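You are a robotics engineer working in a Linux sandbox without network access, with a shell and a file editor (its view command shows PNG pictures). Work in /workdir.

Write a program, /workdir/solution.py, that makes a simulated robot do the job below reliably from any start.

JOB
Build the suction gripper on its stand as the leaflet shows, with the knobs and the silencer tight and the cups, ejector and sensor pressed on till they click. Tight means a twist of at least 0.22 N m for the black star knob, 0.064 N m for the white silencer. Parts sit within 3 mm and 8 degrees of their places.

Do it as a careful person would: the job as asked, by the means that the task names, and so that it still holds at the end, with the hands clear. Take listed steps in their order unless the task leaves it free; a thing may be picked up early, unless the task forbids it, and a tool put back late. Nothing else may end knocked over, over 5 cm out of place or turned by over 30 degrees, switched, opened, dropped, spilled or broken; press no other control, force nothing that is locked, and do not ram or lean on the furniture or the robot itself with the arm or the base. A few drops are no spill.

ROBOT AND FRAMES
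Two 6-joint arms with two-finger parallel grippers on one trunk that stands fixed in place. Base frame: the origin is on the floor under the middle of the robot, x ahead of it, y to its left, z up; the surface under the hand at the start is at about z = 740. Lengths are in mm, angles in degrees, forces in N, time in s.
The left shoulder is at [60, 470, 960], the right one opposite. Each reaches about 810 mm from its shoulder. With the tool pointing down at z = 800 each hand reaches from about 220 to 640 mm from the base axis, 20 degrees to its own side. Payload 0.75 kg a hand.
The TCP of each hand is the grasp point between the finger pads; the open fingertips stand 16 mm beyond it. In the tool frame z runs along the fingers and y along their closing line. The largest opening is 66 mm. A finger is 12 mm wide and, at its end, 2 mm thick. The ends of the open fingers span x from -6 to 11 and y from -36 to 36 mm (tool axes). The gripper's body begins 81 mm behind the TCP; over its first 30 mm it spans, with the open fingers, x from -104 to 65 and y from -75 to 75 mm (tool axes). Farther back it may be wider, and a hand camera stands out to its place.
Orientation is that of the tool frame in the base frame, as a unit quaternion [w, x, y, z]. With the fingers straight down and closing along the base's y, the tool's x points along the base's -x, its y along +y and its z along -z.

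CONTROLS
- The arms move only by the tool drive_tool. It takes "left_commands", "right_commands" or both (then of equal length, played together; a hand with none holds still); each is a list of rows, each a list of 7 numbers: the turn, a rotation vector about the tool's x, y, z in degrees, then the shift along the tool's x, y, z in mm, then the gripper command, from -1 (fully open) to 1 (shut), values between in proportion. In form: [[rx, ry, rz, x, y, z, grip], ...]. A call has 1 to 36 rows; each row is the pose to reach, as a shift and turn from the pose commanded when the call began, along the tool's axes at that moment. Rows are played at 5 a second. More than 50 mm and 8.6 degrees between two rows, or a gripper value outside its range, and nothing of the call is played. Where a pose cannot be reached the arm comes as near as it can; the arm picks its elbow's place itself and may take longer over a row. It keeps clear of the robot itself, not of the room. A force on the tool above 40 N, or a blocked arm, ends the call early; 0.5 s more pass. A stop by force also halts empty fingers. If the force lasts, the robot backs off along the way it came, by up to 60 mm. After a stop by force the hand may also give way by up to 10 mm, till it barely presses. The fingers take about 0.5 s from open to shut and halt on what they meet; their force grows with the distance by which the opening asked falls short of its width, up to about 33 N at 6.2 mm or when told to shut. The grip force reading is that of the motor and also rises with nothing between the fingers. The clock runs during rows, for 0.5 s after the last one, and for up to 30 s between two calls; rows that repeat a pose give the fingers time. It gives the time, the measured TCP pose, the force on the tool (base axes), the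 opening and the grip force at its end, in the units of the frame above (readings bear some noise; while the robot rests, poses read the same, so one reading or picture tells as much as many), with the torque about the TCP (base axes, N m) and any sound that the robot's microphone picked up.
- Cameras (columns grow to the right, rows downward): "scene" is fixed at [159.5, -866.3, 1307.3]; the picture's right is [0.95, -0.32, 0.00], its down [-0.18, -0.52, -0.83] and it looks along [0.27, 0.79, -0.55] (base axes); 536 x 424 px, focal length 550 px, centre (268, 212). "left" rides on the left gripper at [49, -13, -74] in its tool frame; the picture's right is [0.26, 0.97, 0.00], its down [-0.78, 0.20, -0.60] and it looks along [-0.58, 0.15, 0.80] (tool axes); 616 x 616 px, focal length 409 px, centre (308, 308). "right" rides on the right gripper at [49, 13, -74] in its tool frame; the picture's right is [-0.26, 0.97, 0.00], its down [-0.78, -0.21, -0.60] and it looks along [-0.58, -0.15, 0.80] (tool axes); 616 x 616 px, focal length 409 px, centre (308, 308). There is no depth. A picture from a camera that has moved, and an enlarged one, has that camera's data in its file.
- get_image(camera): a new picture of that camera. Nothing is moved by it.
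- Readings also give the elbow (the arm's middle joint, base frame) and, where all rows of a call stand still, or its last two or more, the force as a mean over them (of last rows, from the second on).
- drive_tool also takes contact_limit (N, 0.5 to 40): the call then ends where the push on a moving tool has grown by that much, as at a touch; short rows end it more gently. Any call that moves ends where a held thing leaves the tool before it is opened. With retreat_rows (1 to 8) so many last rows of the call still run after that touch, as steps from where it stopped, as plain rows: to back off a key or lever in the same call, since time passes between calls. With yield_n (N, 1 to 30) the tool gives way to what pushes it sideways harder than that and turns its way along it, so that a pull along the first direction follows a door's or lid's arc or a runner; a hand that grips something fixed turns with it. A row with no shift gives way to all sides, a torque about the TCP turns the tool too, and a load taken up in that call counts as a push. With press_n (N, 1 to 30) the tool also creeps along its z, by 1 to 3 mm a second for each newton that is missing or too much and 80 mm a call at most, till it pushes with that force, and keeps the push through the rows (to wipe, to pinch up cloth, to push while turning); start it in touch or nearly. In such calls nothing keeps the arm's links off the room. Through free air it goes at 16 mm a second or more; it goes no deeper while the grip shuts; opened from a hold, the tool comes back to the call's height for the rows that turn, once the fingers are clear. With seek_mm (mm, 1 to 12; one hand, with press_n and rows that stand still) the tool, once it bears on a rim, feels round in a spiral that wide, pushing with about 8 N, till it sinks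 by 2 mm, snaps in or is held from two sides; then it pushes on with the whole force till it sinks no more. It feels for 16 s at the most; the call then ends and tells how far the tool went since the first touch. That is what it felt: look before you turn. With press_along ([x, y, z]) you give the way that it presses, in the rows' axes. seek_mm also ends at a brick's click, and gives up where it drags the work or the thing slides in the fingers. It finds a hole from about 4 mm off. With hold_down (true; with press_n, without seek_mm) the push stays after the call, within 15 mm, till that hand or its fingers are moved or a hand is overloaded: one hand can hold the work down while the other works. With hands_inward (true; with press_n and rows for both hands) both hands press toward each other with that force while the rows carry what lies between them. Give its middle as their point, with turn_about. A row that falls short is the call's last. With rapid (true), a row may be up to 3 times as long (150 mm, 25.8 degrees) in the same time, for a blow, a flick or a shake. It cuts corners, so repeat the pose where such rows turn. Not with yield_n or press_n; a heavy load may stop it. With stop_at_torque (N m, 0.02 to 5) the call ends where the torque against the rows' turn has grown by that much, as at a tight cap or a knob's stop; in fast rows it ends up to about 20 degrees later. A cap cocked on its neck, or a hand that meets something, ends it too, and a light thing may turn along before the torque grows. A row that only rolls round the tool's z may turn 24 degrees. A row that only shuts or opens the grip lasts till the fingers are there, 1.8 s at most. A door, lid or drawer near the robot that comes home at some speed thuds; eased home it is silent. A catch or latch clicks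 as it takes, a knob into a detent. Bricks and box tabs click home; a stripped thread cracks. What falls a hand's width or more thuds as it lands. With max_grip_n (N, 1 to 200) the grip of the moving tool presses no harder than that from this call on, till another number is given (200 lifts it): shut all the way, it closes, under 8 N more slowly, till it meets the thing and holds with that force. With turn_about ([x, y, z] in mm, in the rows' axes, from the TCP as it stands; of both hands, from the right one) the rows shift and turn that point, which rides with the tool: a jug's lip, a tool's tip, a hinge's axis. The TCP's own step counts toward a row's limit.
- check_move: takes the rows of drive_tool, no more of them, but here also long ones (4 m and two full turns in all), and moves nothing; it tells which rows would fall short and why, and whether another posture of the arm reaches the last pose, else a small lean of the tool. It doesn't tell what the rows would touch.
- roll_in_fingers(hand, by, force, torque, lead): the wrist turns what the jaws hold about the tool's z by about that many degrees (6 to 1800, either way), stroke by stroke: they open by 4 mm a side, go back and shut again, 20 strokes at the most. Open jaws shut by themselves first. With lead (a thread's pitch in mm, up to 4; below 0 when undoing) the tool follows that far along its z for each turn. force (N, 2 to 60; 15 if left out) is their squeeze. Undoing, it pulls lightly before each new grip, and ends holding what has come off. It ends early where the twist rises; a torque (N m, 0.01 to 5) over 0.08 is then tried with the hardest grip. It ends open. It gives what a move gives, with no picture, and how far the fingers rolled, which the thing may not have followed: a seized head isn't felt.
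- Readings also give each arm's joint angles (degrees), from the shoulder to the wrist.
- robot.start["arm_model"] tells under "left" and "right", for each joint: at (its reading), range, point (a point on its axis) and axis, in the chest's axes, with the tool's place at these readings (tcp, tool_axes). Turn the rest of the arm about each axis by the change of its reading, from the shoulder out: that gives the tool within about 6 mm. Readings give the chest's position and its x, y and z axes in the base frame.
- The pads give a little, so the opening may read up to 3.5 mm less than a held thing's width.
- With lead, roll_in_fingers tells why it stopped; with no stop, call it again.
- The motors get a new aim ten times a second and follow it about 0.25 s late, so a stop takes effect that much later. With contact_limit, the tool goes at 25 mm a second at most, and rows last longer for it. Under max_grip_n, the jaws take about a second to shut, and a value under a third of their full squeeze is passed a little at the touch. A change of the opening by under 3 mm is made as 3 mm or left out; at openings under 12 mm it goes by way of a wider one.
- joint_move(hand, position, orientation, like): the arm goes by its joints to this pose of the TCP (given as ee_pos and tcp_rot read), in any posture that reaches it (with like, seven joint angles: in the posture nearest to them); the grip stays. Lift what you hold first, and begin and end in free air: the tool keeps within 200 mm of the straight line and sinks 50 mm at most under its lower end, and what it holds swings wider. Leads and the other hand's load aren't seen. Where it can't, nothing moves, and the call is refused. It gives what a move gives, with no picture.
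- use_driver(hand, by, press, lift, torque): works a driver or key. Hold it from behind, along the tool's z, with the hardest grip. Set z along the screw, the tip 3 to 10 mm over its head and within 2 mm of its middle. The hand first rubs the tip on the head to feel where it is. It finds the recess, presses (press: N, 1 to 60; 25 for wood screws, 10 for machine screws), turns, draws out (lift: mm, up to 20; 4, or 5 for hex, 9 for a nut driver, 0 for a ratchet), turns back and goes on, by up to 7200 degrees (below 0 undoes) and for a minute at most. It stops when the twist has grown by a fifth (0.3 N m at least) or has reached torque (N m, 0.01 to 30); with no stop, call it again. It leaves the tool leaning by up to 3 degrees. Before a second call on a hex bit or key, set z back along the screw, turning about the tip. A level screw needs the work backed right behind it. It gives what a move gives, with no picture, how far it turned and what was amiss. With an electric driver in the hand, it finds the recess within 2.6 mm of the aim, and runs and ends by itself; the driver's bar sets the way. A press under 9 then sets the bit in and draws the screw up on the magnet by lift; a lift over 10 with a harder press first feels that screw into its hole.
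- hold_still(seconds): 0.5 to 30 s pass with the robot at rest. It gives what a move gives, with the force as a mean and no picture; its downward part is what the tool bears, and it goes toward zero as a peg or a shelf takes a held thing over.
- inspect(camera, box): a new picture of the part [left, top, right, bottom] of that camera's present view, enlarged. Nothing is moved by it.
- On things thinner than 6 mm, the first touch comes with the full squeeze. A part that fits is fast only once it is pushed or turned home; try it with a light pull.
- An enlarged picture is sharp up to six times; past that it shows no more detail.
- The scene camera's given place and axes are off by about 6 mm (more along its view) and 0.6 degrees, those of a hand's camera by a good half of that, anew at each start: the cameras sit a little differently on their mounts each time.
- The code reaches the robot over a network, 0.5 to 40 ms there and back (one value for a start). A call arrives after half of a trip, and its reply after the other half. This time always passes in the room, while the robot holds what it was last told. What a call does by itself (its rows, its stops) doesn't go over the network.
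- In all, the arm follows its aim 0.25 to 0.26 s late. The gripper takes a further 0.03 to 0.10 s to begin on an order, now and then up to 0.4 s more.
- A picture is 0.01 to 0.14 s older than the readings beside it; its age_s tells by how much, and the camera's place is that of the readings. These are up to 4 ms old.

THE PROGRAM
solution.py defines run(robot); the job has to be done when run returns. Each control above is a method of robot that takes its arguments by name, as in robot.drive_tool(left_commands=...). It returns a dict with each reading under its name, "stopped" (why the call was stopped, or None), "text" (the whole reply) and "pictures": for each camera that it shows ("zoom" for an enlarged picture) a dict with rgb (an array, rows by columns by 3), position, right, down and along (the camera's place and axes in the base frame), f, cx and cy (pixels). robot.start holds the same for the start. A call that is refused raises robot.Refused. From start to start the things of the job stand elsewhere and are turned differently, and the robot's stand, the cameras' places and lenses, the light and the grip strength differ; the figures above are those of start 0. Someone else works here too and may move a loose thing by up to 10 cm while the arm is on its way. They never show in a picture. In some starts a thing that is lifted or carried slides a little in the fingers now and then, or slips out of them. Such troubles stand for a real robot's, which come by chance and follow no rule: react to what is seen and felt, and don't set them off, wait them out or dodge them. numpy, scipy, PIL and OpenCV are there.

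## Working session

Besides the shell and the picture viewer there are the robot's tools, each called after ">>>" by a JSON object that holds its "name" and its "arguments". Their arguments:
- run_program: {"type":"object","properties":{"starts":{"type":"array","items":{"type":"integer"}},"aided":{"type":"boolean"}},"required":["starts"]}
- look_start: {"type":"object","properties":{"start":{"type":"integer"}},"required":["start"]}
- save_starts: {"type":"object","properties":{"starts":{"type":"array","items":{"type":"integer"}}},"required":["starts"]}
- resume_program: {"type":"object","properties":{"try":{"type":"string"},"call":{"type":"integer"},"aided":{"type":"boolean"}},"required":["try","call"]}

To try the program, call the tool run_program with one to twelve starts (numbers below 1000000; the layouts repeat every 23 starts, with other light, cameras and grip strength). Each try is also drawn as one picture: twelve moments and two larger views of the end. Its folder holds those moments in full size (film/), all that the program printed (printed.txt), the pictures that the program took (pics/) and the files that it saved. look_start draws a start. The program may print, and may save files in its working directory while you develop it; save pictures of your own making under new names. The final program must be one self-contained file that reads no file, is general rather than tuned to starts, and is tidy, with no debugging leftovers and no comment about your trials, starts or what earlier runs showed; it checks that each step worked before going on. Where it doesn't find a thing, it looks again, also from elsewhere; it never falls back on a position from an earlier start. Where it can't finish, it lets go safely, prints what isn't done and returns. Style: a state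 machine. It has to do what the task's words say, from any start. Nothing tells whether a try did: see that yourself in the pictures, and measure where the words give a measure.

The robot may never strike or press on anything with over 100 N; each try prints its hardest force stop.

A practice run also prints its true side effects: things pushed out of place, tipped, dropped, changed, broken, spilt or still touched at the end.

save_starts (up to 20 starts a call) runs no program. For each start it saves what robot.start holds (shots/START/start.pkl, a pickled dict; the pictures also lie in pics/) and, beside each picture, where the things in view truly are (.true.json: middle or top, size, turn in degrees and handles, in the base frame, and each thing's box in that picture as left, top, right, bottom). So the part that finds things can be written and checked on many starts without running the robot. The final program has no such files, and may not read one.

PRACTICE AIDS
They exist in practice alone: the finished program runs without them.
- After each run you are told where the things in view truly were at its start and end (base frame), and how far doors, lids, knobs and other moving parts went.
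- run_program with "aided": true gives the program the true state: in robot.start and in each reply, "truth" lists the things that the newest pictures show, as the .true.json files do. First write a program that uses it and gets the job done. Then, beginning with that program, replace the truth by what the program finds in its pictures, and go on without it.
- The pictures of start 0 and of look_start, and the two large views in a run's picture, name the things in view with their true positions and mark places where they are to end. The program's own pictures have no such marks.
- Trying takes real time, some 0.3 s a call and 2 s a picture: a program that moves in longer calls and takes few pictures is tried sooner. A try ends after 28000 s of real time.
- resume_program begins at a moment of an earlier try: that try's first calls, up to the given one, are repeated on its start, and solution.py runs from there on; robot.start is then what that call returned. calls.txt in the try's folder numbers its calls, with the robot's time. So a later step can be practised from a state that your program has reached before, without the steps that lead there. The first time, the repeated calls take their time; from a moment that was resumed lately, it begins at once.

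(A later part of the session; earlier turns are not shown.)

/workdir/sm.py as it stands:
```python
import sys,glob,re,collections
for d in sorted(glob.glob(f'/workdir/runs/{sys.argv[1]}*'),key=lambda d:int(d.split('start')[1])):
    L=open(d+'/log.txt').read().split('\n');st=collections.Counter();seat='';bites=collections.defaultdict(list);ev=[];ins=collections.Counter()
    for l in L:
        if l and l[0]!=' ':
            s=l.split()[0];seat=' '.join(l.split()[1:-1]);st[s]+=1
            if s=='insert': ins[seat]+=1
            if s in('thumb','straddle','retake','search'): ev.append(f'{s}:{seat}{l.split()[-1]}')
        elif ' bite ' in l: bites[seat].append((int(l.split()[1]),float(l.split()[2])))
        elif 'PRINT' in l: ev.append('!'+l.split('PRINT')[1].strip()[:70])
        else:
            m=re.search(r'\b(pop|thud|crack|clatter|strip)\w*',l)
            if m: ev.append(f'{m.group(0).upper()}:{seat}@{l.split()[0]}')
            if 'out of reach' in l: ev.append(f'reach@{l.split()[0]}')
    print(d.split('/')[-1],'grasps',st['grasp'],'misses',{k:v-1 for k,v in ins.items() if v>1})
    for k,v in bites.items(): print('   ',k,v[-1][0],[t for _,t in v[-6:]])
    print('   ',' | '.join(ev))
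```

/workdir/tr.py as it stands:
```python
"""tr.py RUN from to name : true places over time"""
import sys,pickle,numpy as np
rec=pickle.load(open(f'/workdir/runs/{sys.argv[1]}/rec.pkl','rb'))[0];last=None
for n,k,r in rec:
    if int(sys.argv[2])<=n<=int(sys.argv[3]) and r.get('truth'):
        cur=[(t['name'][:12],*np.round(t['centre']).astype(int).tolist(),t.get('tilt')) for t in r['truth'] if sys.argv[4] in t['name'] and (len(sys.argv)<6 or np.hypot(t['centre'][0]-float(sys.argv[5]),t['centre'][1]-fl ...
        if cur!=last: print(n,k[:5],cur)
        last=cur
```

>>> {"name": "run_program", "arguments": {"starts": [16,17,19,25,26,28,29,30,32,34,35,36], "aided": true}}

```text
start 16: the program ran to its end; ended at 1781 s after 906 calls; force stops 0; side effects: none; picture: runs/047_start16/film.png
truly, at the start (base frame, mm): green spring middle [590.0, -88.0, 751.0], turned 103.0 degrees; red cross arm middle [336.0, 206.0, 769.0], turned -69.0 degrees; red cross arm middle [651.0, -375.0, 769.0], turned -111.0 degrees; green spring middle [626.0, 162.0, 751.0], turned -162.0 degrees; green spring middle [301.0, -294.0, 751.0], turned -69.0 degrees; brass collar middle [292.0, 332.0, 746.0], turned 10.0 degrees; brass collar middle [520.0, -33.0, 746.0], turned -98.0 degrees; brass collar middle [608.0, -44.0, 746.0], turned 122.0 degrees; green spring middle [570.0, -1.0, 751.0], turned 152.0 degrees; brass collar middle [525.0, -206.0, 746.0], turned 166.0 degrees; blue suction cup middle [475.0, 243.0, 754.0], turned -162.0 degrees; blue suction cup middle [364.0, 328.0, 754.0], turned -124.0 degrees; black star knob middle [553.0, 203.0, 753.0], turned -144.0 degrees; blue suction cup middle [624.0, -207.0, 754.0], turned -59.0 degrees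; blue suction cup middle [532.0, -127.0, 754.0], turned -99.0 degrees; grey vacuum ejector middle [316.0, 451.0, 751.0], turned 29.0 degrees
truly, at the end (base frame, mm): green spring middle [463.0, -130.0, 813.0], turned 132.0 degrees; red cross arm middle [401.0, 90.0, 819.0], turned -90.0 degrees; red cross arm middle [398.0, -129.0, 819.0], turned -90.0 degrees; green spring middle [467.0, 89.0, 813.0], turned -177.0 degrees; green spring middle [332.0, -130.0, 813.0], turned -56.0 degrees; brass collar middle [467.0, 89.0, 830.0], turned -5.0 degrees; brass collar middle [463.0, -130.0, 830.0], turned -66.0 degrees; brass collar middle [335.0, 90.0, 830.0], turned 132.0 degrees; green spring middle [335.0, 90.0, 813.0], turned 171.0 degrees; brass collar middle [332.0, -130.0, 830.0], turned -178.0 degrees; blue suction cup middle [335.0, 91.0, 851.0], turned 167.0 degrees; blue suction cup middle [467.0, 90.0, 851.0], turned -141.0 degrees; black star knob middle [401.0, 91.0, 815.0], turned 169.0 degrees; blue suction cup middle [464.0, -130.0, 851.0], turned -44.0 degrees; blue suction cup middle [332.0, -129.0, 851.0], turned 142.0 degrees; grey vacuum ejector middle [400.0, 9.0, 807.0], turned -91.0 degrees
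The suction gripper is built.
done 906 19 cpu 126 MB 356

start 17: the program ran to its end; ended at 2004 s after 989 calls; force stops 0; side effects: none; picture: runs/047_start17/film.png
truly, at the start (base frame, mm): green spring middle [587.0, -103.0, 751.0], turned 141.0 degrees; red cross arm middle [412.0, 228.0, 769.0], turned -99.0 degrees; red cross arm middle [654.0, -219.0, 769.0], turned -15.0 degrees; green spring middle [573.0, 132.0, 751.0], turned 23.0 degrees; green spring middle [501.0, -354.0, 751.0], turned 59.0 degrees; brass collar middle [629.0, 75.0, 746.0], turned -79.0 degrees; brass collar middle [413.0, 169.0, 746.0], turned -31.0 degrees; brass collar middle [312.0, -120.0, 746.0], turned 26.0 degrees; green spring middle [284.0, -437.0, 751.0], turned -102.0 degrees; brass collar middle [535.0, -377.0, 746.0], turned -94.0 degrees; blue suction cup middle [371.0, 331.0, 754.0], turned 67.0 degrees; blue suction cup middle [726.0, 295.0, 754.0], turned 139.0 degrees; black star knob middle [577.0, 242.0, 753.0], turned -104.0 degrees; blue suction cup middle [407.0, -385.0, 754.0], turned -39.0 degrees; blue suction cup middle [330.0, -403.0, 754.0], turned 49.0 degrees; grey vacuum ejector middle [567.0, 395.0, 751.0], turned -36.0 degrees
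truly, at the end (base frame, mm): red cross arm middle [449.0, 90.0, 819.0], turned -91.0 degrees; red cross arm middle [450.0, -129.0, 819.0], turned 90.0 degrees; green spring middle [515.0, 90.0, 813.0], turned 55.0 degrees; brass collar middle [515.0, 89.0, 830.0], turned 15.0 degrees; blue suction cup middle [383.0, 90.0, 851.0], turned 34.0 degrees; blue suction cup middle [515.0, 89.0, 851.0], turned -147.0 degrees; black star knob middle [449.0, 90.0, 815.0], turned -161.0 degrees; blue suction cup middle [516.0, -129.0, 851.0], turned -7.0 degrees; blue suction cup middle [384.0, -129.0, 851.0], turned 80.0 degrees; grey vacuum ejector middle [449.0, 8.0, 808.0], turned -91.0 degrees; black star knob middle [449.0, -130.0, 815.0], turned 15.0 degrees; white silencer middle [449.0, 8.0, 833.0], turned -34.0 degrees; part sensor middle [449.0, -66.0, 812.0], turned -11.0 degrees
The suction gripper is built.
done 989 19 cpu 146 MB 357

start 19: the program ran to its end; ended at 1942 s after 984 calls; force stops 0; side effects: none; picture: runs/047_start19/film.png
truly, at the start (base frame, mm): green spring middle [569.0, 349.0, 751.0], turned 44.0 degrees; red cross arm middle [256.0, 558.0, 769.0], turned -174.0 degrees; red cross arm middle [451.0, -239.0, 769.0], turned -75.0 degrees; green spring middle [577.0, 535.0, 751.0], turned 36.0 degrees; green spring middle [559.0, -70.0, 751.0], turned -43.0 degrees; brass collar middle [560.0, 311.0, 746.0], turned 86.0 degrees; brass collar middle [551.0, 385.0, 746.0], turned 17.0 degrees; brass collar middle [509.0, 80.0, 746.0], turned 94.0 degrees; green spring middle [419.0, -35.0, 751.0], turned -99.0 degrees; brass collar middle [396.0, 79.0, 746.0], turned 174.0 degrees; blue suction cup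 middle [339.0, 525.0, 754.0], turned 6.0 degrees; blue suction cup middle [443.0, 606.0, 754.0], turned 145.0 degrees; black star knob middle [581.0, 161.0, 753.0], turned 83.0 degrees; blue suction cup middle [556.0, 220.0, 754.0], turned -58.0 degrees; blue suction cup middle [248.0, 124.0, 754.0], turned 62.0 degrees; grey vacuum ejector middle [429.0, 497.0, 751.0], turned 158.0 degrees
truly, at the end (base frame, mm): green spring middle [466.0, 171.0, 813.0], turned 83.0 degrees; red cross arm middle [400.0, 391.0, 819.0], turned 90.0 degrees; red cross arm middle [400.0, 171.0, 819.0], turned 91.0 degrees; green spring middle [335.0, 392.0, 813.0], turned 11.0 degrees; green spring middle [334.0, 170.0, 813.0], turned 4.0 degrees; brass collar middle [466.0, 391.0, 830.0], turned 57.0 degrees; brass collar middle [334.0, 392.0, 830.0], turned 125.0 degrees; green spring middle [466.0, 390.0, 813.0], turned -84.0 degrees; brass collar middle [466.0, 172.0, 830.0], turned -95.0 degrees; blue suction cup middle [334.0, 391.0, 851.0], turned -24.0 degrees; blue suction cup middle [466.0, 391.0, 851.0], turned 84.0 degrees; black star knob middle [399.0, 391.0, 815.0], turned 81.0 degrees; blue suction cup middle [466.0, 172.0, 851.0], turned -177.0 degrees; blue suction cup middle [334.0, 170.0, 851.0], turned 47.0 degrees; grey vacuum ejector middle [399.0, 309.0, 808.0], turned -90.0 degrees; black star knob middle [399.0, 171.0, 815.0], turned 170.0 degrees
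The suction gripper is built.
done 984 19 cpu 116 MB 353

start 25: the program ran to its end; ended at 1798 s after 888 calls; force stops 0; side effects: none; picture: runs/047_start25/film.png
truly, at the start (base frame, mm): green spring middle [655.0, 272.0, 751.0], turned 45.0 degrees; red cross arm middle [343.0, 447.0, 769.0], turned 51.0 degrees; red cross arm middle [422.0, -315.0, 769.0], turned 105.0 degrees; green spring middle [504.0, 24.0, 751.0], turned 21.0 degrees; green spring middle [408.0, -237.0, 751.0], turned -17.0 degrees; brass collar middle [275.0, 50.0, 746.0], turned -113.0 degrees; brass collar middle [557.0, -70.0, 746.0], turned -136.0 degrees; brass collar middle [350.0, -377.0, 746.0], turned -39.0 degrees; green spring middle [336.0, -255.0, 751.0], turned 154.0 degrees; brass collar middle [514.0, -63.0, 746.0], turned 119.0 degrees; blue suction cup middle [465.0, 255.0, 754.0], turned 141.0 degrees; blue suction cup middle [245.0, 281.0, 754.0], turned 40.0 degrees; black star knob middle [523.0, 78.0, 753.0], turned 154.0 degrees; blue suction cup middle [572.0, -210.0, 754.0], turned -27.0 degrees; blue suction cup middle [474.0, -423.0, 754.0], turned -178.0 degrees; grey vacuum ejector middle [560.0, 241.0, 751.0], turned 130.0 degrees
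truly, at the end (base frame, mm): green spring middle [465.0, 91.0, 813.0], turned 19.0 degrees; red cross arm middle [399.0, 91.0, 819.0], turned 90.0 degrees; red cross arm middle [399.0, -129.0, 819.0], turned 89.0 degrees; green spring middle [333.0, -127.0, 813.0], turned 12.0 degrees; brass collar middle [465.0, 91.0, 830.0], turned -143.0 degrees; brass collar middle [333.0, -127.0, 830.0], turned 6.0 degrees; blue suction cup middle [465.0, 91.0, 851.0], turned 125.0 degrees; black star knob middle [399.0, 91.0, 815.0], turned -82.0 degrees; blue suction cup middle [465.0, -131.0, 851.0], turned -13.0 degrees; blue suction cup middle [333.0, -128.0, 851.0], turned -121.0 degrees; grey vacuum ejector middle [399.0, 9.0, 808.0], turned -90.0 degrees; black star knob middle [399.0, -129.0, 815.0], turned -145.0 degrees; white silencer middle [399.0, 9.0, 833.0], turned -31.0 degrees; part sensor middle [399.0, -65.0, 812.0], turned 47.0 degrees
The suction gripper is built.
done 888 19 cpu 125 MB 358

start 26: the program ran to its end; ended at 1840 s after 927 calls; force stops 0; side effects: none; picture: runs/047_start26/film.png
truly, at the start (base frame, mm): green spring middle [593.0, 228.0, 751.0], turned 89.0 degrees; red cross arm middle [592.0, 346.0, 769.0], turned 147.0 degrees; red cross arm middle [411.0, -525.0, 769.0], turned -152.0 degrees; green spring middle [258.0, 39.0, 751.0], turned 134.0 degrees; green spring middle [525.0, 46.0, 751.0], turned -28.0 degrees; brass collar middle [423.0, 355.0, 746.0], turned -88.0 degrees; brass collar middle [368.0, 349.0, 746.0], turned -175.0 degrees; brass collar middle [477.0, -311.0, 746.0], turned 81.0 degrees; green spring middle [263.0, -196.0, 751.0], turned 165.0 degrees; brass collar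 middle [250.0, -117.0, 746.0], turned 63.0 degrees; blue suction cup middle [581.0, -35.0, 754.0], turned -156.0 degrees; blue suction cup middle [484.0, 388.0, 754.0], turned -160.0 degrees; black star knob middle [577.0, 99.0, 753.0], turned -119.0 degrees; blue suction cup middle [515.0, -156.0, 754.0], turned 140.0 degrees; blue suction cup middle [318.0, -309.0, 754.0], turned -168.0 degrees; grey vacuum ejector middle [386.0, 230.0, 751.0], turned -83.0 degrees
truly, at the end (base frame, mm): red cross arm middle [399.0, 89.0, 819.0], turned 90.0 degrees; red cross arm middle [400.0, -131.0, 819.0], turned -90.0 degrees; green spring middle [466.0, -131.0, 813.0], turned 109.0 degrees; green spring middle [334.0, 89.0, 813.0], turned 116.0 degrees; brass collar middle [333.0, 89.0, 830.0], turned -110.0 degrees; brass collar middle [465.0, 89.0, 830.0], turned -173.0 degrees; brass collar middle [466.0, -130.0, 830.0], turned 110.0 degrees; green spring middle [333.0, -131.0, 813.0], turned 162.0 degrees; brass collar middle [334.0, -132.0, 830.0], turned 68.0 degrees; blue suction cup middle [333.0, 89.0, 851.0], turned -83.0 degrees; blue suction cup middle [465.0, 89.0, 851.0], turned 165.0 degrees; black star knob middle [399.0, 89.0, 815.0], turned -162.0 degrees; blue suction cup middle [334.0, -131.0, 851.0], turned 66.0 degrees; blue suction cup middle [466.0, -131.0, 851.0], turned -152.0 degrees; grey vacuum ejector middle [399.0, 7.0, 808.0], turned 90.0 degrees; black star knob middle [399.0, -131.0, 815.0], turned 107.0 degrees
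silencer, screw: the hand does not settle round the part
first left collar, grasp: the part is not where it was
The suction gripper is built.
done 927 19 cpu 118 MB 357

start 28: the program ran to its end; ended at 861 s after 417 calls; force stops 0; side effects: none; picture: runs/047_start28/film.png
truly, at the start (base frame, mm): green spring middle [555.0, 289.0, 751.0], turned -157.0 degrees; red cross arm middle [445.0, 372.0, 769.0], turned -92.0 degrees; red cross arm middle [286.0, -95.0, 769.0], turned -71.0 degrees; green spring middle [403.0, 485.0, 751.0], turned 127.0 degrees; green spring middle [481.0, 304.0, 751.0], turned 20.0 degrees; brass collar middle [542.0, 235.0, 746.0], turned -8.0 degrees; brass collar middle [457.0, 463.0, 746.0], turned 126.0 degrees; brass collar middle [481.0, -137.0, 746.0], turned -145.0 degrees; blue suction cup middle [380.0, 534.0, 754.0], turned 81.0 degrees; black star knob middle [529.0, -14.0, 753.0], turned 141.0 degrees; blue suction cup middle [349.0, -355.0, 754.0], turned 39.0 degrees; blue suction cup middle [276.0, -254.0, 754.0], turned 169.0 degrees; grey vacuum ejector middle [286.0, 544.0, 751.0], turned -3.0 degrees; black star knob middle [501.0, 161.0, 753.0], turned 38.0 degrees; white silencer middle [563.0, -220.0, 749.0], turned -114.0 degrees; part sensor middle [363.0, -181.0, 749.0], turned 119.0 degrees
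truly, at the end (base frame, mm): red cross arm middle [351.0, 239.0, 819.0], turned -91.0 degrees; red cross arm middle [349.0, 20.0, 819.0], turned -91.0 degrees; brass collar middle [481.0, -137.0, 746.0], turned -145.0 degrees; blue suction cup middle [380.0, 534.0, 754.0], turned 81.0 degrees; blue suction cup middle [497.0, 523.0, 754.0], turned 116.0 degrees; black star knob middle [349.0, 19.0, 815.0], turned 120.0 degrees; blue suction cup middle [349.0, -355.0, 754.0], turned 39.0 degrees; blue suction cup middle [276.0, -254.0, 754.0], turned 169.0 degrees; grey vacuum ejector middle [286.0, 544.0, 751.0], turned -3.0 degrees; black star knob middle [351.0, 239.0, 815.0], turned -3.0 degrees; white silencer middle [563.0, -220.0, 749.0], turned -114.0 degrees; part sensor middle [349.0, 83.0, 812.0], turned -59.0 degrees
ejector, approach: no grasp is within reach
ejector, approach: no grasp is within reach
ejector, approach: no grasp is within reach
ejector, approach: no grasp is within reach
Not done: ejector, silencer, first left spring, second left spring, first right spring, second right spring, first left collar, second left collar, first right collar, second right collar, first left cup, second left cup, first right cup, second right cup.
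done 417 5 cpu 83 MB 360

start 29: the program ran to its end; ended at 1790 s after 883 calls; force stops 0; side effects: none; picture: runs/047_start29/film.png
truly, at the start (base frame, mm): green spring middle [508.0, 201.0, 751.0], turned -168.0 degrees; red cross arm middle [594.0, 309.0, 769.0], turned -171.0 degrees; red cross arm middle [449.0, -273.0, 769.0], turned 94.0 degrees; green spring middle [474.0, 237.0, 751.0], turned -32.0 degrees; green spring middle [400.0, -224.0, 751.0], turned 144.0 degrees; brass collar middle [381.0, 257.0, 746.0], turned -58.0 degrees; brass collar middle [417.0, 261.0, 746.0], turned 98.0 degrees; brass collar middle [485.0, -97.0, 746.0], turned -135.0 degrees; green spring middle [469.0, -394.0, 751.0], turned 128.0 degrees; brass collar middle [451.0, -336.0, 746.0], turned 85.0 degrees; blue suction cup middle [316.0, 432.0, 754.0], turned 108.0 degrees; blue suction cup middle [250.0, 184.0, 754.0], turned 103.0 degrees; black star knob middle [496.0, -19.0, 753.0], turned 166.0 degrees; blue suction cup middle [252.0, -247.0, 754.0], turned 173.0 degrees; blue suction cup middle [514.0, -337.0, 754.0], turned -39.0 degrees; grey vacuum ejector middle [349.0, 324.0, 751.0], turned -129.0 degrees
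truly, at the end (base frame, mm): green spring middle [283.0, 141.0, 813.0], turned 162.0 degrees; red cross arm middle [349.0, 140.0, 819.0], turned -90.0 degrees; red cross arm middle [348.0, -81.0, 819.0], turned 90.0 degrees; green spring middle [414.0, -80.0, 813.0], turned 158.0 degrees; brass collar middle [283.0, 140.0, 830.0], turned -79.0 degrees; brass collar middle [414.0, -81.0, 830.0], turned 115.0 degrees; blue suction cup middle [415.0, 140.0, 851.0], turned 62.0 degrees; blue suction cup middle [283.0, 140.0, 851.0], turned 88.0 degrees; black star knob middle [349.0, -81.0, 815.0], turned 109.0 degrees; blue suction cup middle [414.0, -81.0, 851.0], turned 175.0 degrees; blue suction cup middle [282.0, -81.0, 851.0], turned 8.0 degrees; grey vacuum ejector middle [349.0, 57.0, 808.0], turned 91.0 degrees; black star knob middle [349.0, 139.0, 815.0], turned 71.0 degrees; white silencer middle [349.0, 57.0, 833.0], turned -51.0 degrees; part sensor middle [349.0, -17.0, 812.0], turned 79.0 degrees
left cross arm, grasp: the part is not where it was
The suction gripper is built.
done 883 19 cpu 149 MB 356

start 30: the program ran to its end; ended at 1930 s after 966 calls; force stops 0; side effects: none; picture: runs/047_start30/film.png
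truly, at the start (base frame, mm): green spring middle [499.0, 30.0, 751.0], turned 140.0 degrees; red cross arm middle [410.0, 279.0, 769.0], turned 81.0 degrees; red cross arm middle [272.0, -463.0, 769.0], turned -83.0 degrees; green spring middle [429.0, -210.0, 751.0], turned -35.0 degrees; green spring middle [502.0, 77.0, 751.0], turned 63.0 degrees; brass collar middle [242.0, 345.0, 746.0], turned 37.0 degrees; brass collar middle [291.0, 365.0, 746.0], turned -3.0 degrees; brass collar middle [288.0, -256.0, 746.0], turned -132.0 degrees; green spring middle [488.0, -245.0, 751.0], turned 105.0 degrees; brass collar middle [289.0, -202.0, 746.0], turned 117.0 degrees; blue suction cup middle [250.0, 176.0, 754.0], turned -7.0 degrees; blue suction cup middle [549.0, 294.0, 754.0], turned 75.0 degrees; black star knob middle [540.0, 160.0, 753.0], turned 139.0 degrees; blue suction cup middle [562.0, -230.0, 754.0], turned 117.0 degrees; blue suction cup middle [410.0, -385.0, 754.0], turned 139.0 degrees; grey vacuum ejector middle [494.0, 353.0, 751.0], turned -7.0 degrees
truly, at the end (base frame, mm): green spring middle [413.0, 141.0, 813.0], turned 144.0 degrees; red cross arm middle [348.0, 141.0, 819.0], turned 90.0 degrees; red cross arm middle [352.0, -79.0, 819.0], turned -89.0 degrees; green spring middle [286.0, -80.0, 813.0], turned -4.0 degrees; green spring middle [283.0, 141.0, 813.0], turned 49.0 degrees; brass collar middle [282.0, 141.0, 830.0], turned 7.0 degrees; brass collar middle [414.0, 141.0, 830.0], turned -23.0 degrees; brass collar middle [417.0, -78.0, 830.0], turned -129.0 degrees; green spring middle [417.0, -78.0, 813.0], turned 119.0 degrees; brass collar middle [285.0, -80.0, 830.0], turned 134.0 degrees; blue suction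 cup middle [282.0, 141.0, 851.0], turned -26.0 degrees; blue suction cup middle [414.0, 141.0, 851.0], turned 57.0 degrees; black star knob middle [349.0, 141.0, 815.0], turned 108.0 degrees; blue suction cup middle [418.0, -78.0, 851.0], turned 129.0 degrees; blue suction cup middle [286.0, -80.0, 851.0], turned -175.0 degrees; grey vacuum ejector middle [350.0, 59.0, 808.0], turned 91.0 degrees
right star knob, align: the part does not show in the fingers
right star knob, align: the part does not show in the fingers
right star knob, align: the part does not show in the fingers
second left cup, insert: the part does not go on
The suction gripper is built.
done 966 19 cpu 168 MB 422

start 32: the program ran to its end; ended at 1661 s after 845 calls; force stops 0; side effects: none; picture: runs/047_start32/film.png
truly, at the start (base frame, mm): green spring middle [484.0, 128.0, 751.0], turned -178.0 degrees; red cross arm middle [278.0, 315.0, 769.0], turned 76.0 degrees; red cross arm middle [372.0, -262.0, 769.0], turned 111.0 degrees; green spring middle [217.0, 249.0, 751.0], turned 85.0 degrees; brass collar middle [477.0, 244.0, 746.0], turned 43.0 degrees; brass collar middle [379.0, 196.0, 746.0], turned 49.0 degrees; brass collar middle [519.0, -215.0, 746.0], turned 126.0 degrees; green spring middle [492.0, 23.0, 751.0], turned -173.0 degrees; brass collar middle [185.0, -413.0, 746.0], turned -163.0 degrees; blue suction cup middle [441.0, 328.0, 754.0], turned 117.0 degrees; blue suction cup middle [524.0, 201.0, 754.0], turned -49.0 degrees; black star knob middle [482.0, -77.0, 753.0], turned -130.0 degrees; blue suction cup middle [548.0, -278.0, 754.0], turned 22.0 degrees; blue suction cup middle [369.0, -492.0, 754.0], turned 75.0 degrees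; grey vacuum ejector middle [529.0, 351.0, 751.0], turned 162.0 degrees; black star knob middle [618.0, -261.0, 753.0], turned 76.0 degrees
truly, at the end (base frame, mm): red cross arm middle [350.0, 90.0, 819.0], turned 90.0 degrees; red cross arm middle [350.0, -130.0, 819.0], turned 90.0 degrees; green spring middle [416.0, 90.0, 813.0], turned -155.0 degrees; brass collar middle [416.0, 90.0, 830.0], turned 49.0 degrees; blue suction cup middle [284.0, 91.0, 851.0], turned 70.0 degrees; blue suction cup middle [416.0, 90.0, 851.0], turned -65.0 degrees; black star knob middle [350.0, -129.0, 815.0], turned -159.0 degrees; blue suction cup middle [416.0, -129.0, 851.0], turned 42.0 degrees; blue suction cup middle [284.0, -130.0, 851.0], turned 137.0 degrees; grey vacuum ejector middle [349.0, 9.0, 808.0], turned -90.0 degrees; black star knob middle [349.0, 91.0, 815.0], turned 99.0 degrees; white silencer middle [349.0, 9.0, 833.0], turned 59.0 degrees; part sensor middle [350.0, -65.0, 812.0], turned 61.0 degrees
second right collar, approach: the part is not where it was
The suction gripper is built.
done 845 19 cpu 118 MB 357

start 34: the program ran to its end; ended at 1950 s after 1011 calls; force stops 0; side effects: none; picture: runs/047_start34/film.png
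truly, at the start (base frame, mm): green spring middle [496.0, 4.0, 751.0], turned -93.0 degrees; red cross arm middle [393.0, 444.0, 769.0], turned 160.0 degrees; red cross arm middle [410.0, -142.0, 769.0], turned 95.0 degrees; green spring middle [469.0, 328.0, 751.0], turned 158.0 degrees; green spring middle [502.0, 148.0, 751.0], turned 3.0 degrees; brass collar middle [538.0, 311.0, 746.0], turned 92.0 degrees; brass collar middle [678.0, 285.0, 746.0], turned 52.0 degrees; brass collar middle [244.0, 25.0, 746.0], turned -87.0 degrees; green spring middle [403.0, -337.0, 751.0], turned 142.0 degrees; brass collar middle [455.0, -208.0, 746.0], turned -84.0 degrees; blue suction cup middle [527.0, 588.0, 754.0], turned 100.0 degrees; blue suction cup middle [285.0, 379.0, 754.0], turned 14.0 degrees; black star knob middle [487.0, 222.0, 753.0], turned -138.0 degrees; blue suction cup middle [261.0, -180.0, 754.0], turned 74.0 degrees; blue suction cup middle [458.0, -277.0, 754.0], turned -57.0 degrees; grey vacuum ejector middle [522.0, 439.0, 751.0], turned -16.0 degrees
truly, at the end (base frame, mm): green spring middle [415.0, 20.0, 813.0], turned -167.0 degrees; red cross arm middle [350.0, 241.0, 819.0], turned 90.0 degrees; red cross arm middle [349.0, 21.0, 819.0], turned 90.0 degrees; green spring middle [283.0, 241.0, 813.0], turned -17.0 degrees; brass collar middle [284.0, 241.0, 830.0], turned 65.0 degrees; brass collar middle [415.0, 20.0, 830.0], turned -8.0 degrees; blue suction cup middle [416.0, 241.0, 851.0], turned 40.0 degrees; blue suction cup middle [284.0, 240.0, 851.0], turned -15.0 degrees; black star knob middle [350.0, 241.0, 815.0], turned 179.0 degrees; blue suction cup middle [283.0, 21.0, 851.0], turned 75.0 degrees; blue suction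 cup middle [415.0, 20.0, 851.0], turned -15.0 degrees; grey vacuum ejector middle [349.0, 159.0, 808.0], turned 90.0 degrees; black star knob middle [349.0, 21.0, 815.0], turned -73.0 degrees; white silencer middle [349.0, 159.0, 833.0], turned -59.0 degrees; part sensor middle [349.0, 85.0, 812.0], turned -30.0 degrees
left star knob, grasp: the part is not where it was
second right spring, insert: the part does not go on
The suction gripper is built.
done 1011 19 cpu 154 MB 395

start 35: the program ran to its end; ended at 870 s after 423 calls; force stops 0; side effects: none; picture: runs/047_start35/film.png
truly, at the start (base frame, mm): green spring middle [621.0, 281.0, 751.0], turned 62.0 degrees; red cross arm middle [427.0, 269.0, 769.0], turned 132.0 degrees; red cross arm middle [308.0, -284.0, 769.0], turned -106.0 degrees; green spring middle [502.0, -289.0, 751.0], turned 174.0 degrees; brass collar middle [577.0, 131.0, 746.0], turned -104.0 degrees; brass collar middle [511.0, 150.0, 746.0], turned 87.0 degrees; brass collar middle [608.0, -222.0, 746.0], turned 98.0 degrees; green spring middle [551.0, -108.0, 751.0], turned -159.0 degrees; brass collar middle [561.0, -64.0, 746.0], turned 167.0 degrees; blue suction cup middle [294.0, 389.0, 754.0], turned -98.0 degrees; black star knob middle [567.0, 186.0, 753.0], turned 124.0 degrees; blue suction cup middle [466.0, -414.0, 754.0], turned -22.0 degrees; blue suction cup middle [548.0, -315.0, 754.0], turned -156.0 degrees; grey vacuum ejector middle [253.0, 226.0, 751.0], turned -10.0 degrees; black star knob middle [563.0, -258.0, 753.0], turned 176.0 degrees; white silencer middle [355.0, -366.0, 749.0], turned 127.0 degrees
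truly, at the end (base frame, mm): 
right star knob, grasp: the part is not where it was
ejector, check_spot: the part is not where it was put
ejector, approach: no grasp is within reach
ejector, approach: no grasp is within reach
ejector, approach: no grasp is within reach
Not done: ejector, silencer, first left spring, second left spring, first right spring, second right spring, first left collar, second left collar, first right collar, second right collar, first left cup, second left cup, first right cup, second right cup.
done 423 5 cpu 86 MB 354

start 36: the program ran to its end; ended at 1842 s after 918 calls; force stops 0; side effects: none; picture: runs/047_start36/film.png
truly, at the start (base frame, mm): green spring middle [555.0, -61.0, 751.0], turned 177.0 degrees; red cross arm middle [364.0, 299.0, 769.0], turned -83.0 degrees; red cross arm middle [346.0, -301.0, 769.0], turned -83.0 degrees; green spring middle [560.0, 162.0, 751.0], turned -12.0 degrees; green spring middle [623.0, 220.0, 751.0], turned 123.0 degrees; brass collar middle [532.0, 330.0, 746.0], turned -10.0 degrees; brass collar middle [401.0, 504.0, 746.0], turned -96.0 degrees; brass collar middle [653.0, -225.0, 746.0], turned 31.0 degrees; green spring middle [546.0, -105.0, 751.0], turned -16.0 degrees; brass collar middle [580.0, -195.0, 746.0], turned 64.0 degrees; blue suction cup middle [607.0, 355.0, 754.0], turned 32.0 degrees; blue suction cup middle [713.0, 347.0, 754.0], turned -66.0 degrees; black star knob middle [539.0, 68.0, 753.0], turned -69.0 degrees; blue suction cup middle [265.0, -169.0, 754.0], turned -162.0 degrees; blue suction cup middle [510.0, -249.0, 754.0], turned 146.0 degrees; grey vacuum ejector middle [465.0, 384.0, 751.0], turned 143.0 degrees
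truly, at the end (base frame, mm): red cross arm middle [399.0, 190.0, 819.0], turned -90.0 degrees; red cross arm middle [400.0, -29.0, 819.0], turned -90.0 degrees; green spring middle [333.0, 190.0, 813.0], turned 111.0 degrees; brass collar middle [333.0, 190.0, 830.0], turned -39.0 degrees; brass collar middle [466.0, -29.0, 830.0], turned 64.0 degrees; blue suction cup middle [465.0, 190.0, 851.0], turned 5.0 degrees; blue suction cup middle [333.0, 190.0, 851.0], turned -127.0 degrees; black star knob middle [399.0, 190.0, 815.0], turned 66.0 degrees; blue suction cup middle [466.0, -29.0, 851.0], turned 17.0 degrees; blue suction cup middle [334.0, -29.0, 851.0], turned -171.0 degrees; grey vacuum ejector middle [399.0, 108.0, 808.0], turned 90.0 degrees; black star knob middle [399.0, -30.0, 815.0], turned -147.0 degrees; white silencer middle [399.0, 108.0, 833.0], turned -62.0 degrees; part sensor middle [399.0, 34.0, 812.0], turned -24.0 degrees
left star knob, grasp: the part is not where it was
The suction gripper is built.
done 918 19 cpu 127 MB 354
```

```bash
cd /workdir; python3 sm.py 047 | cut -c1-260; cat dev/rp.py
```

```text
047_start16 grasps 23 misses {}
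    right star knob 0 [0.16, 0.15, 0.12, 0.14, 0.41, 0.54]
    left star knob 0 [0.19, 0.11, 0.12, 0.25, 0.48, 0.66]
    silencer -162 [0.15, 0.23, 0.21, 0.18, 0.31, 0.24]
    POP:silencer@496 | retake:silencer@500 | !The suction gripper is built. | !done 906 19 cpu 126 MB 356
047_start17 grasps 28 misses {'left cross arm': 1}
    right star knob -18 [0.15, 0.16, 0.21, 0.38, 0.76, 0.75]
    left star knob 0 [0.1, 0.11, 0.11, 0.22, 0.46, 0.71]
    silencer -61 [0.08, 0.05, 0.1, 0.15, 0.21, 0.24]
    retake:silencer@541 | !The suction gripper is built. | !done 989 19 cpu 146 MB 357
047_start19 grasps 29 misses {'ejector': 1}
    left star knob 0 [0.11, 0.16, 0.2, 0.26, 0.61, 0.64]
    right star knob 0 [0.19, 0.11, 0.11, 0.16, 0.44, 0.62]
    silencer -36 [0.15, 0.18, 0.1, 0.15, 0.36, 0.37]
    thumb:second left cup@848 | !The suction gripper is built. | !done 984 19 cpu 116 MB 353
047_start25 grasps 23 misses {'ejector': 1}
    right star knob -36 [0.14, 0.12, 0.36, 0.33, 0.48, 0.42]
    left star knob -18 [0.21, 0.15, 0.22, 0.36, 0.61, 0.61]
    silencer -36 [0.12, 0.1, 0.09, 0.09, 0.21, 0.26]
    !The suction gripper is built. | !done 888 19 cpu 125 MB 358
047_start26 grasps 25 misses {}
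    right star knob -18 [0.2, 0.08, 0.2, 0.38, 0.65, 0.57]
    left star knob 0 [0.16, 0.15, 0.11, 0.13, 0.41, 0.78]
    silencer -72 [0.1, 0.11, 0.11, 0.16, 0.21, 0.34]
    !silencer, screw: the hand does not settle round the part | retake:silencer@529 | !first left collar, grasp: the part is not where it was | !The suction gripper is built. | !done 927 19 cpu 118 MB 357
047_start28 grasps 7 misses {}
    left star knob 0 [0.15, 0.17, 0.15, 0.15, 0.45, 0.65]
    right star knob 0 [0.13, 0.12, 0.11, 0.16, 0.41, 0.81]
    !ejector, approach: no grasp is within reach | !ejector, approach: no grasp is within reach | !ejector, approach: no grasp is within reach | !ejector, approach: no grasp is within reach | !Not done: ejector, silencer, first left spring, second left spring,
047_start29 grasps 26 misses {}
    left star knob 0 [0.18, 0.19, 0.2, 0.24, 0.42, 0.49]
    right star knob -18 [0.13, 0.1, 0.15, 0.35, 0.58, 0.62]
    silencer -54 [0.15, 0.11, 0.16, 0.22, 0.31, 0.33]
    !left cross arm, grasp: the part is not where it was | !The suction gripper is built. | !done 883 19 cpu 149 MB 356
047_start30 grasps 25 misses {'second left cup': 7}
    left star knob -18 [0.15, 0.17, 0.22, 0.38, 0.55, 0.65]
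    right star knob -18 [0.18, 0.14, 0.21, 0.38, 0.57, 0.7]
    silencer -36 [0.09, 0.07, 0.14, 0.16, 0.32, 0.29]
    !right star knob, align: the part does not show in the fingers | !right star knob, align: the part does not show in the fingers | !right star knob, align: the part does not show in the fingers | retake:silencer@531 | !second left cup, insert: the part does
047_start32 grasps 23 misses {}
    right star knob -18 [0.09, 0.2, 0.22, 0.37, 0.6, 0.55]
    left star knob 0 [0.1, 0.12, 0.2, 0.16, 0.41, 0.62]
    silencer -54 [0.15, 0.15, 0.1, 0.18, 0.37, 0.28]
    retake:left star knob@229 | !second right collar, approach: the part is not where it was | !The suction gripper is built. | !done 845 19 cpu 118 MB 357
047_start34 grasps 26 misses {'left cross arm': 1, 'second right spring': 11, 'second right collar': 1, 'second right cup': 2}
    left star knob 0 [0.15, 0.11, 0.08, 0.14, 0.44, 0.8]
    right star knob 0 [0.08, 0.08, 0.08, 0.18, 0.42, 0.59]
    silencer -36 [0.08, 0.1, 0.1, 0.12, 0.21, 0.28]
    !left star knob, grasp: the part is not where it was | thumb:ejector@437 | !second right spring, insert: the part does not go on | !The suction gripper is built. | !done 1011 19 cpu 154 MB 395
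047_start35 grasps 8 misses {'sensor': 1}
    right star knob -18 [0.12, 0.1, 0.19, 0.38, 0.59, 0.73]
    left star knob -18 [0.17, 0.16, 0.17, 0.4, 0.87, 0.76]
    !right star knob, grasp: the part is not where it was | !ejector, check_spot: the part is not where it was put | !ejector, approach: no grasp is within reach | !ejector, approach: no grasp is within reach | !ejector, approach: no grasp is within reach | !N
047_start36 grasps 27 misses {'first left cup': 1}
    right star knob -18 [0.08, 0.11, 0.13, 0.32, 0.4, 0.51]
    left star knob 0 [0.11, 0.14, 0.14, 0.12, 0.43, 0.44]
    silencer -54 [0.09, 0.09, 0.08, 0.15, 0.3, 0.31]
    !left star knob, grasp: the part is not where it was | !The suction gripper is built. | !done 918 19 cpu 127 MB 354
"""offline replay of a recorded run"""
from dv import *
exec(compile(open(os.path.dirname(os.path.abspath(__file__))+'/h.py').read(),'h.py','exec'))
np.set_printoptions(precision=2,suppress=True,linewidth=170)
def folder(run): return run if '/' in run else sorted(glob.glob(f'/workdir/runs/{run}*'))[0]
class Replay:
    class Refused(Exception): pass
    def __init__(s,run):
        s.dir=folder(run);s.start=pickle.load(open(s.dir+'/start.pkl','rb'));s.rec={n:(k,r) for n,k,r in pickle.load(open(s.dir+'/rec.pkl','rb'))[0]};s.n=0
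        fs=sorted((f for f in glob.glob(s.dir+'/pics/*.png') if not f.split('/')[-1].startswith('000')),key=lambda f:int(f.split('/')[-1].split('_')[0]))
        have=[(n,c) for n,(_,r) in s.rec.items() for c in r.get('pictures',{})];s.files=dict(zip(have,fs[len(fs)-len(have):]))
    def reply(s,n):
        r=dict(s.rec[n][1]);r['pictures']={c:dict(p,rgb=np.array(Image.open(s.files[n,c]).convert('RGB'))) for c,p in r.get('pictures',{}).items()};return r
    def __getattr__(s,k):
        def call(**kw):
            s.n+=1;assert s.rec[s.n][0]==k,(s.n,k,s.rec[s.n][0]);return s.reply(s.n)
        return call
    def job(s,n,state='*'):
        """the job at the last checkpoint at or before call n"""
        fs=glob.glob(s.dir+f'/ck_*_{state}.pkl');f=max((f for f in fs if int(f.split('ck_')[1].split('_')[0])<=n),key=lambda f:(int(f.split('ck_')[1].split('_')[0]),os.path.getmtime(f)))
        job,s.state=_load(f,s);s.n=_N[0];return job
    def view(s,job,n):
        side=list(s.rec[n][1]['pictures'])[0];arm=job.arms[side=='right']
        m=max(k for k in s.rec if k<n and 'clock' in s.rec[k][1]);arm.take(s.rec[m][1]);v=HandView(arm,s.reply(n)['pictures'][side]);v.truth=s.rec[n][1].get('truth');return v
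```

```bash
cd /workdir; awk '/^choose .*@3[5-9][0-9]|^choose .*@4/{f=1} f' runs/047_start35/log.txt | grep -v "^  [0-9]* [0-9]*s " | cut -c1-150 | tail -60
```

```text
  377 pic r
      stand sup 0.73 n 179 err 0.57 sd [0.14, 0.22, 0.07, 0.13, 0.13, 0.37]
      drift [-0.3 -0.2 -0.2 -1.1  0.8  0.7]
      base sup 0.81 n 95 err 0.36 sd [0.26, 0.28, 0.18, 0.12, 0.13, 0.32]
      base [ 0.1  0.  -0.3 -0.2  0.  -0.1]
      seated sup 0.88 n 56 err 0.46 sd [0.6, 0.82, 1.92, 0.56, 0.42, 0.69]
      VERIFY [-0.  -0.2  0.  -0.5 -0.1  0.4]
choose sensor @377
approach ejector @377
  381 pic l
      part sup 0.58 n 90 err 0.56 sd [0.38, 0.37, 0.96, 0.16, 0.74, 0.45]
      moved [-0.   0.  -0.3 -1.6 -1.9 -0.4]
grasp ejector @381
      move left lean 48 w 56 [66.0, 66.0] pad [ 2.5  0.  10.5] cost 6.30 seated False at [256.7 233.7 750.4]
  383 pic l
      part sup 0.65 n 175 err 0.36 sd [0.33, 0.26, 0.43, 0.06, 0.18, 0.14]
      moved [ 0.  -0.   0.4  0.3 -0.2  0.1]
      closed 55.10 [-0.2 -0.2  0.6 -0.5  1.3  1.4]
align ejector @389
  392 pic l
      load0 sup 0.35 n 84 err 0.35 sd [0.52, 0.53, 0.34, 0.18, 0.14, 0.33]
      load sup 0.35 n 84 err 0.35 sd [0.52, 0.53, 0.34, 0.18, 0.14, 0.33]
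      in hand [ 0.1 -0.1 -0.3  0.1  0.1 -1.4]
      OFFSET [ 0.7 -0.8 15.6] [-0.1  0.1 -0.4]
set_down ejector @392
      down miss [-0.2 -1.5  6.1]
release ejector @395
check_spot ejector @398
  399 pic l
      part sup 0.40 n 85 err 0.31 sd [0.36, 0.38, 0.36, 0.18, 0.17, 0.65]
      PRINT ejector, check_spot: the part is not where it was put
recover ejector @399
look_round ejector @401
  403 pic l
  405 pic l
choose ejector @405
approach ejector @405
  407 pic l
      part sup 0.54 n 73 err 0.48 sd [0.4, 0.4, 0.55, 0.42, 0.56, 1.04]
      moved [ 0.   0.  -0.1 -4.4  6.1 -0.3]
      PRINT ejector, approach: no grasp is within reach
recover ejector @407
look_round ejector @409
  411 pic l
  413 pic l
choose ejector @413
approach ejector @413
      PRINT ejector, approach: no grasp is within reach
recover ejector @413
look_round ejector @415
  417 pic l
  419 pic l
choose ejector @419
approach ejector @419
      PRINT ejector, approach: no grasp is within reach
recover ejector @419
finish ejector @421
report ejector @423
      PRINT Not done: ejector, silencer, first left spring, second left spring, first right spring, second right spring, first left collar, second lef
      PRINT done 423 5 cpu 86 MB 354
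```

```bash
cd /workdir; awk '/^grasp ejector/{f=1} f' runs/047_start35/log.txt | grep "^  [0-9]* [0-9]*s " | cut -c1-170 | head -18; python3 tr.py 047_start35 370 423 ejector; python3 dev/vn.py 047_start35 s=420 383 392 399 403 405 407
```

```text
  382 758s drive l left_co=13 p[266.3, 237.7, 793.0] F[-3.32, 1.92, 4.08] M[-0.08, 0.09, -0.04] w66.1 g0.1  
  384 761s drive l left_co=8 p[267.2, 238.2, 788.0] F[-2.94, 2.46, 4.3] M[-0.11, 0.13, -0.02] w66.1 g0.0  
  385 763s drive l left_co=9 p[266.2, 237.6, 786.9] F[-2.98, 2.81, 4.37] M[-0.05, 0.11, 0.0] w66.1 g0.1  
  386 765s drive l left_co=9 p[264.7, 236.9, 787.1] F[-2.49, 2.63, 4.45] M[-0.08, 0.15, -0.05] w66.1 g0.1  
  387 767s drive l left_co=7 p[265.3, 236.9, 764.1] F[-2.88, 1.28, 4.53] M[0.17, 0.01, 0.04] w66.1 g0.1  
  388 769s drive l left_co=2 max_gri=200 p[266.6, 236.5, 763.9] F[-2.16, 1.06, 3.94] M[0.14, -0.02, 0.06] w55.1 g28.6  
  389 771s drive l left_co=7 p[260.4, 239.2, 791.3] F[3.8, -1.38, -6.83] M[-0.1, -0.03, -0.08] w55.1 g28.0  
  390 779s drive l left_co=36 p[353.4, 347.0, 843.7] F[-6.6, 5.5, 1.8] M[-0.19, -0.05, -0.08] w55.1 g28.2  
  391 783s drive l left_co=17 p[369.4, 353.6, 779.0] F[-5.68, 4.02, 3.01] M[0.04, 0.18, -0.01] w55.1 g27.8  
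  393 786s drive l left_co=9 p[368.1, 352.9, 775.4] F[-5.43, 3.9, 3.36] M[0.06, 0.11, -0.1] w55.1 g28.3  
  394 788s drive l left_co=7 p[368.3, 352.8, 769.7] F[-7.76, 3.18, 17.03] M[-0.1, 0.06, -0.08] w55.1 g28.1  
  395 789s drive l left_co=4 p[368.5, 352.9, 769.6] F[-7.01, 2.12, 22.0] M[-0.09, 0.09, -0.1] w55.1 g28.5  
  396 790s drive l left_co=3 p[368.4, 352.9, 769.9] F[6.3, -4.3, -1.4] M[0.01, 0.0, -0.04] w55.1 g27.9  
  397 791s drive l left_co=2 p[368.0, 353.2, 769.8] F[4.87, -3.07, -2.21] M[0.0, 0.09, 0.03] w66.1 g0.1  
  398 793s drive l left_co=6 p[364.4, 355.6, 791.2] F[5.89, -4.1, -5.7] M[-0.05, -0.16, 0.07] w66.1 g0.1  
  400 794s drive l left_co=2 p[364.3, 355.7, 791.3] F[5.85, -3.8, -5.69] M[-0.08, -0.19, 0.05] w66.1 g0.0  
  401 796s drive l left_co=8 p[364.9, 355.1, 820.7] F[5.33, -3.57, -5.26] M[-0.08, -0.17, 0.06] w66.1 g0.0  
  402 800s drive l left_co=18 p[365.0, 396.6, 947.7] F[6.49, -2.38, -0.04] M[0.05, 0.09, 0.07] w66.1 g0.1  
370 drive [('grey vacuum ', 253, 226, 751, 90)]
388 drive [('grey vacuum ', 255, 225, 751, 90)]
389 drive [('grey vacuum ', 249, 228, 778, 90)]
390 drive [('grey vacuum ', 351, 353, 831, 172)]
391 drive [('grey vacuum ', 368, 360, 766, 180)]
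393 drive [('grey vacuum ', 366, 360, 763, 180)]
394 drive [('grey vacuum ', 367, 359, 757, 180)]
395 drive [('grey vacuum ', 367, 359, 757, 179)]
```

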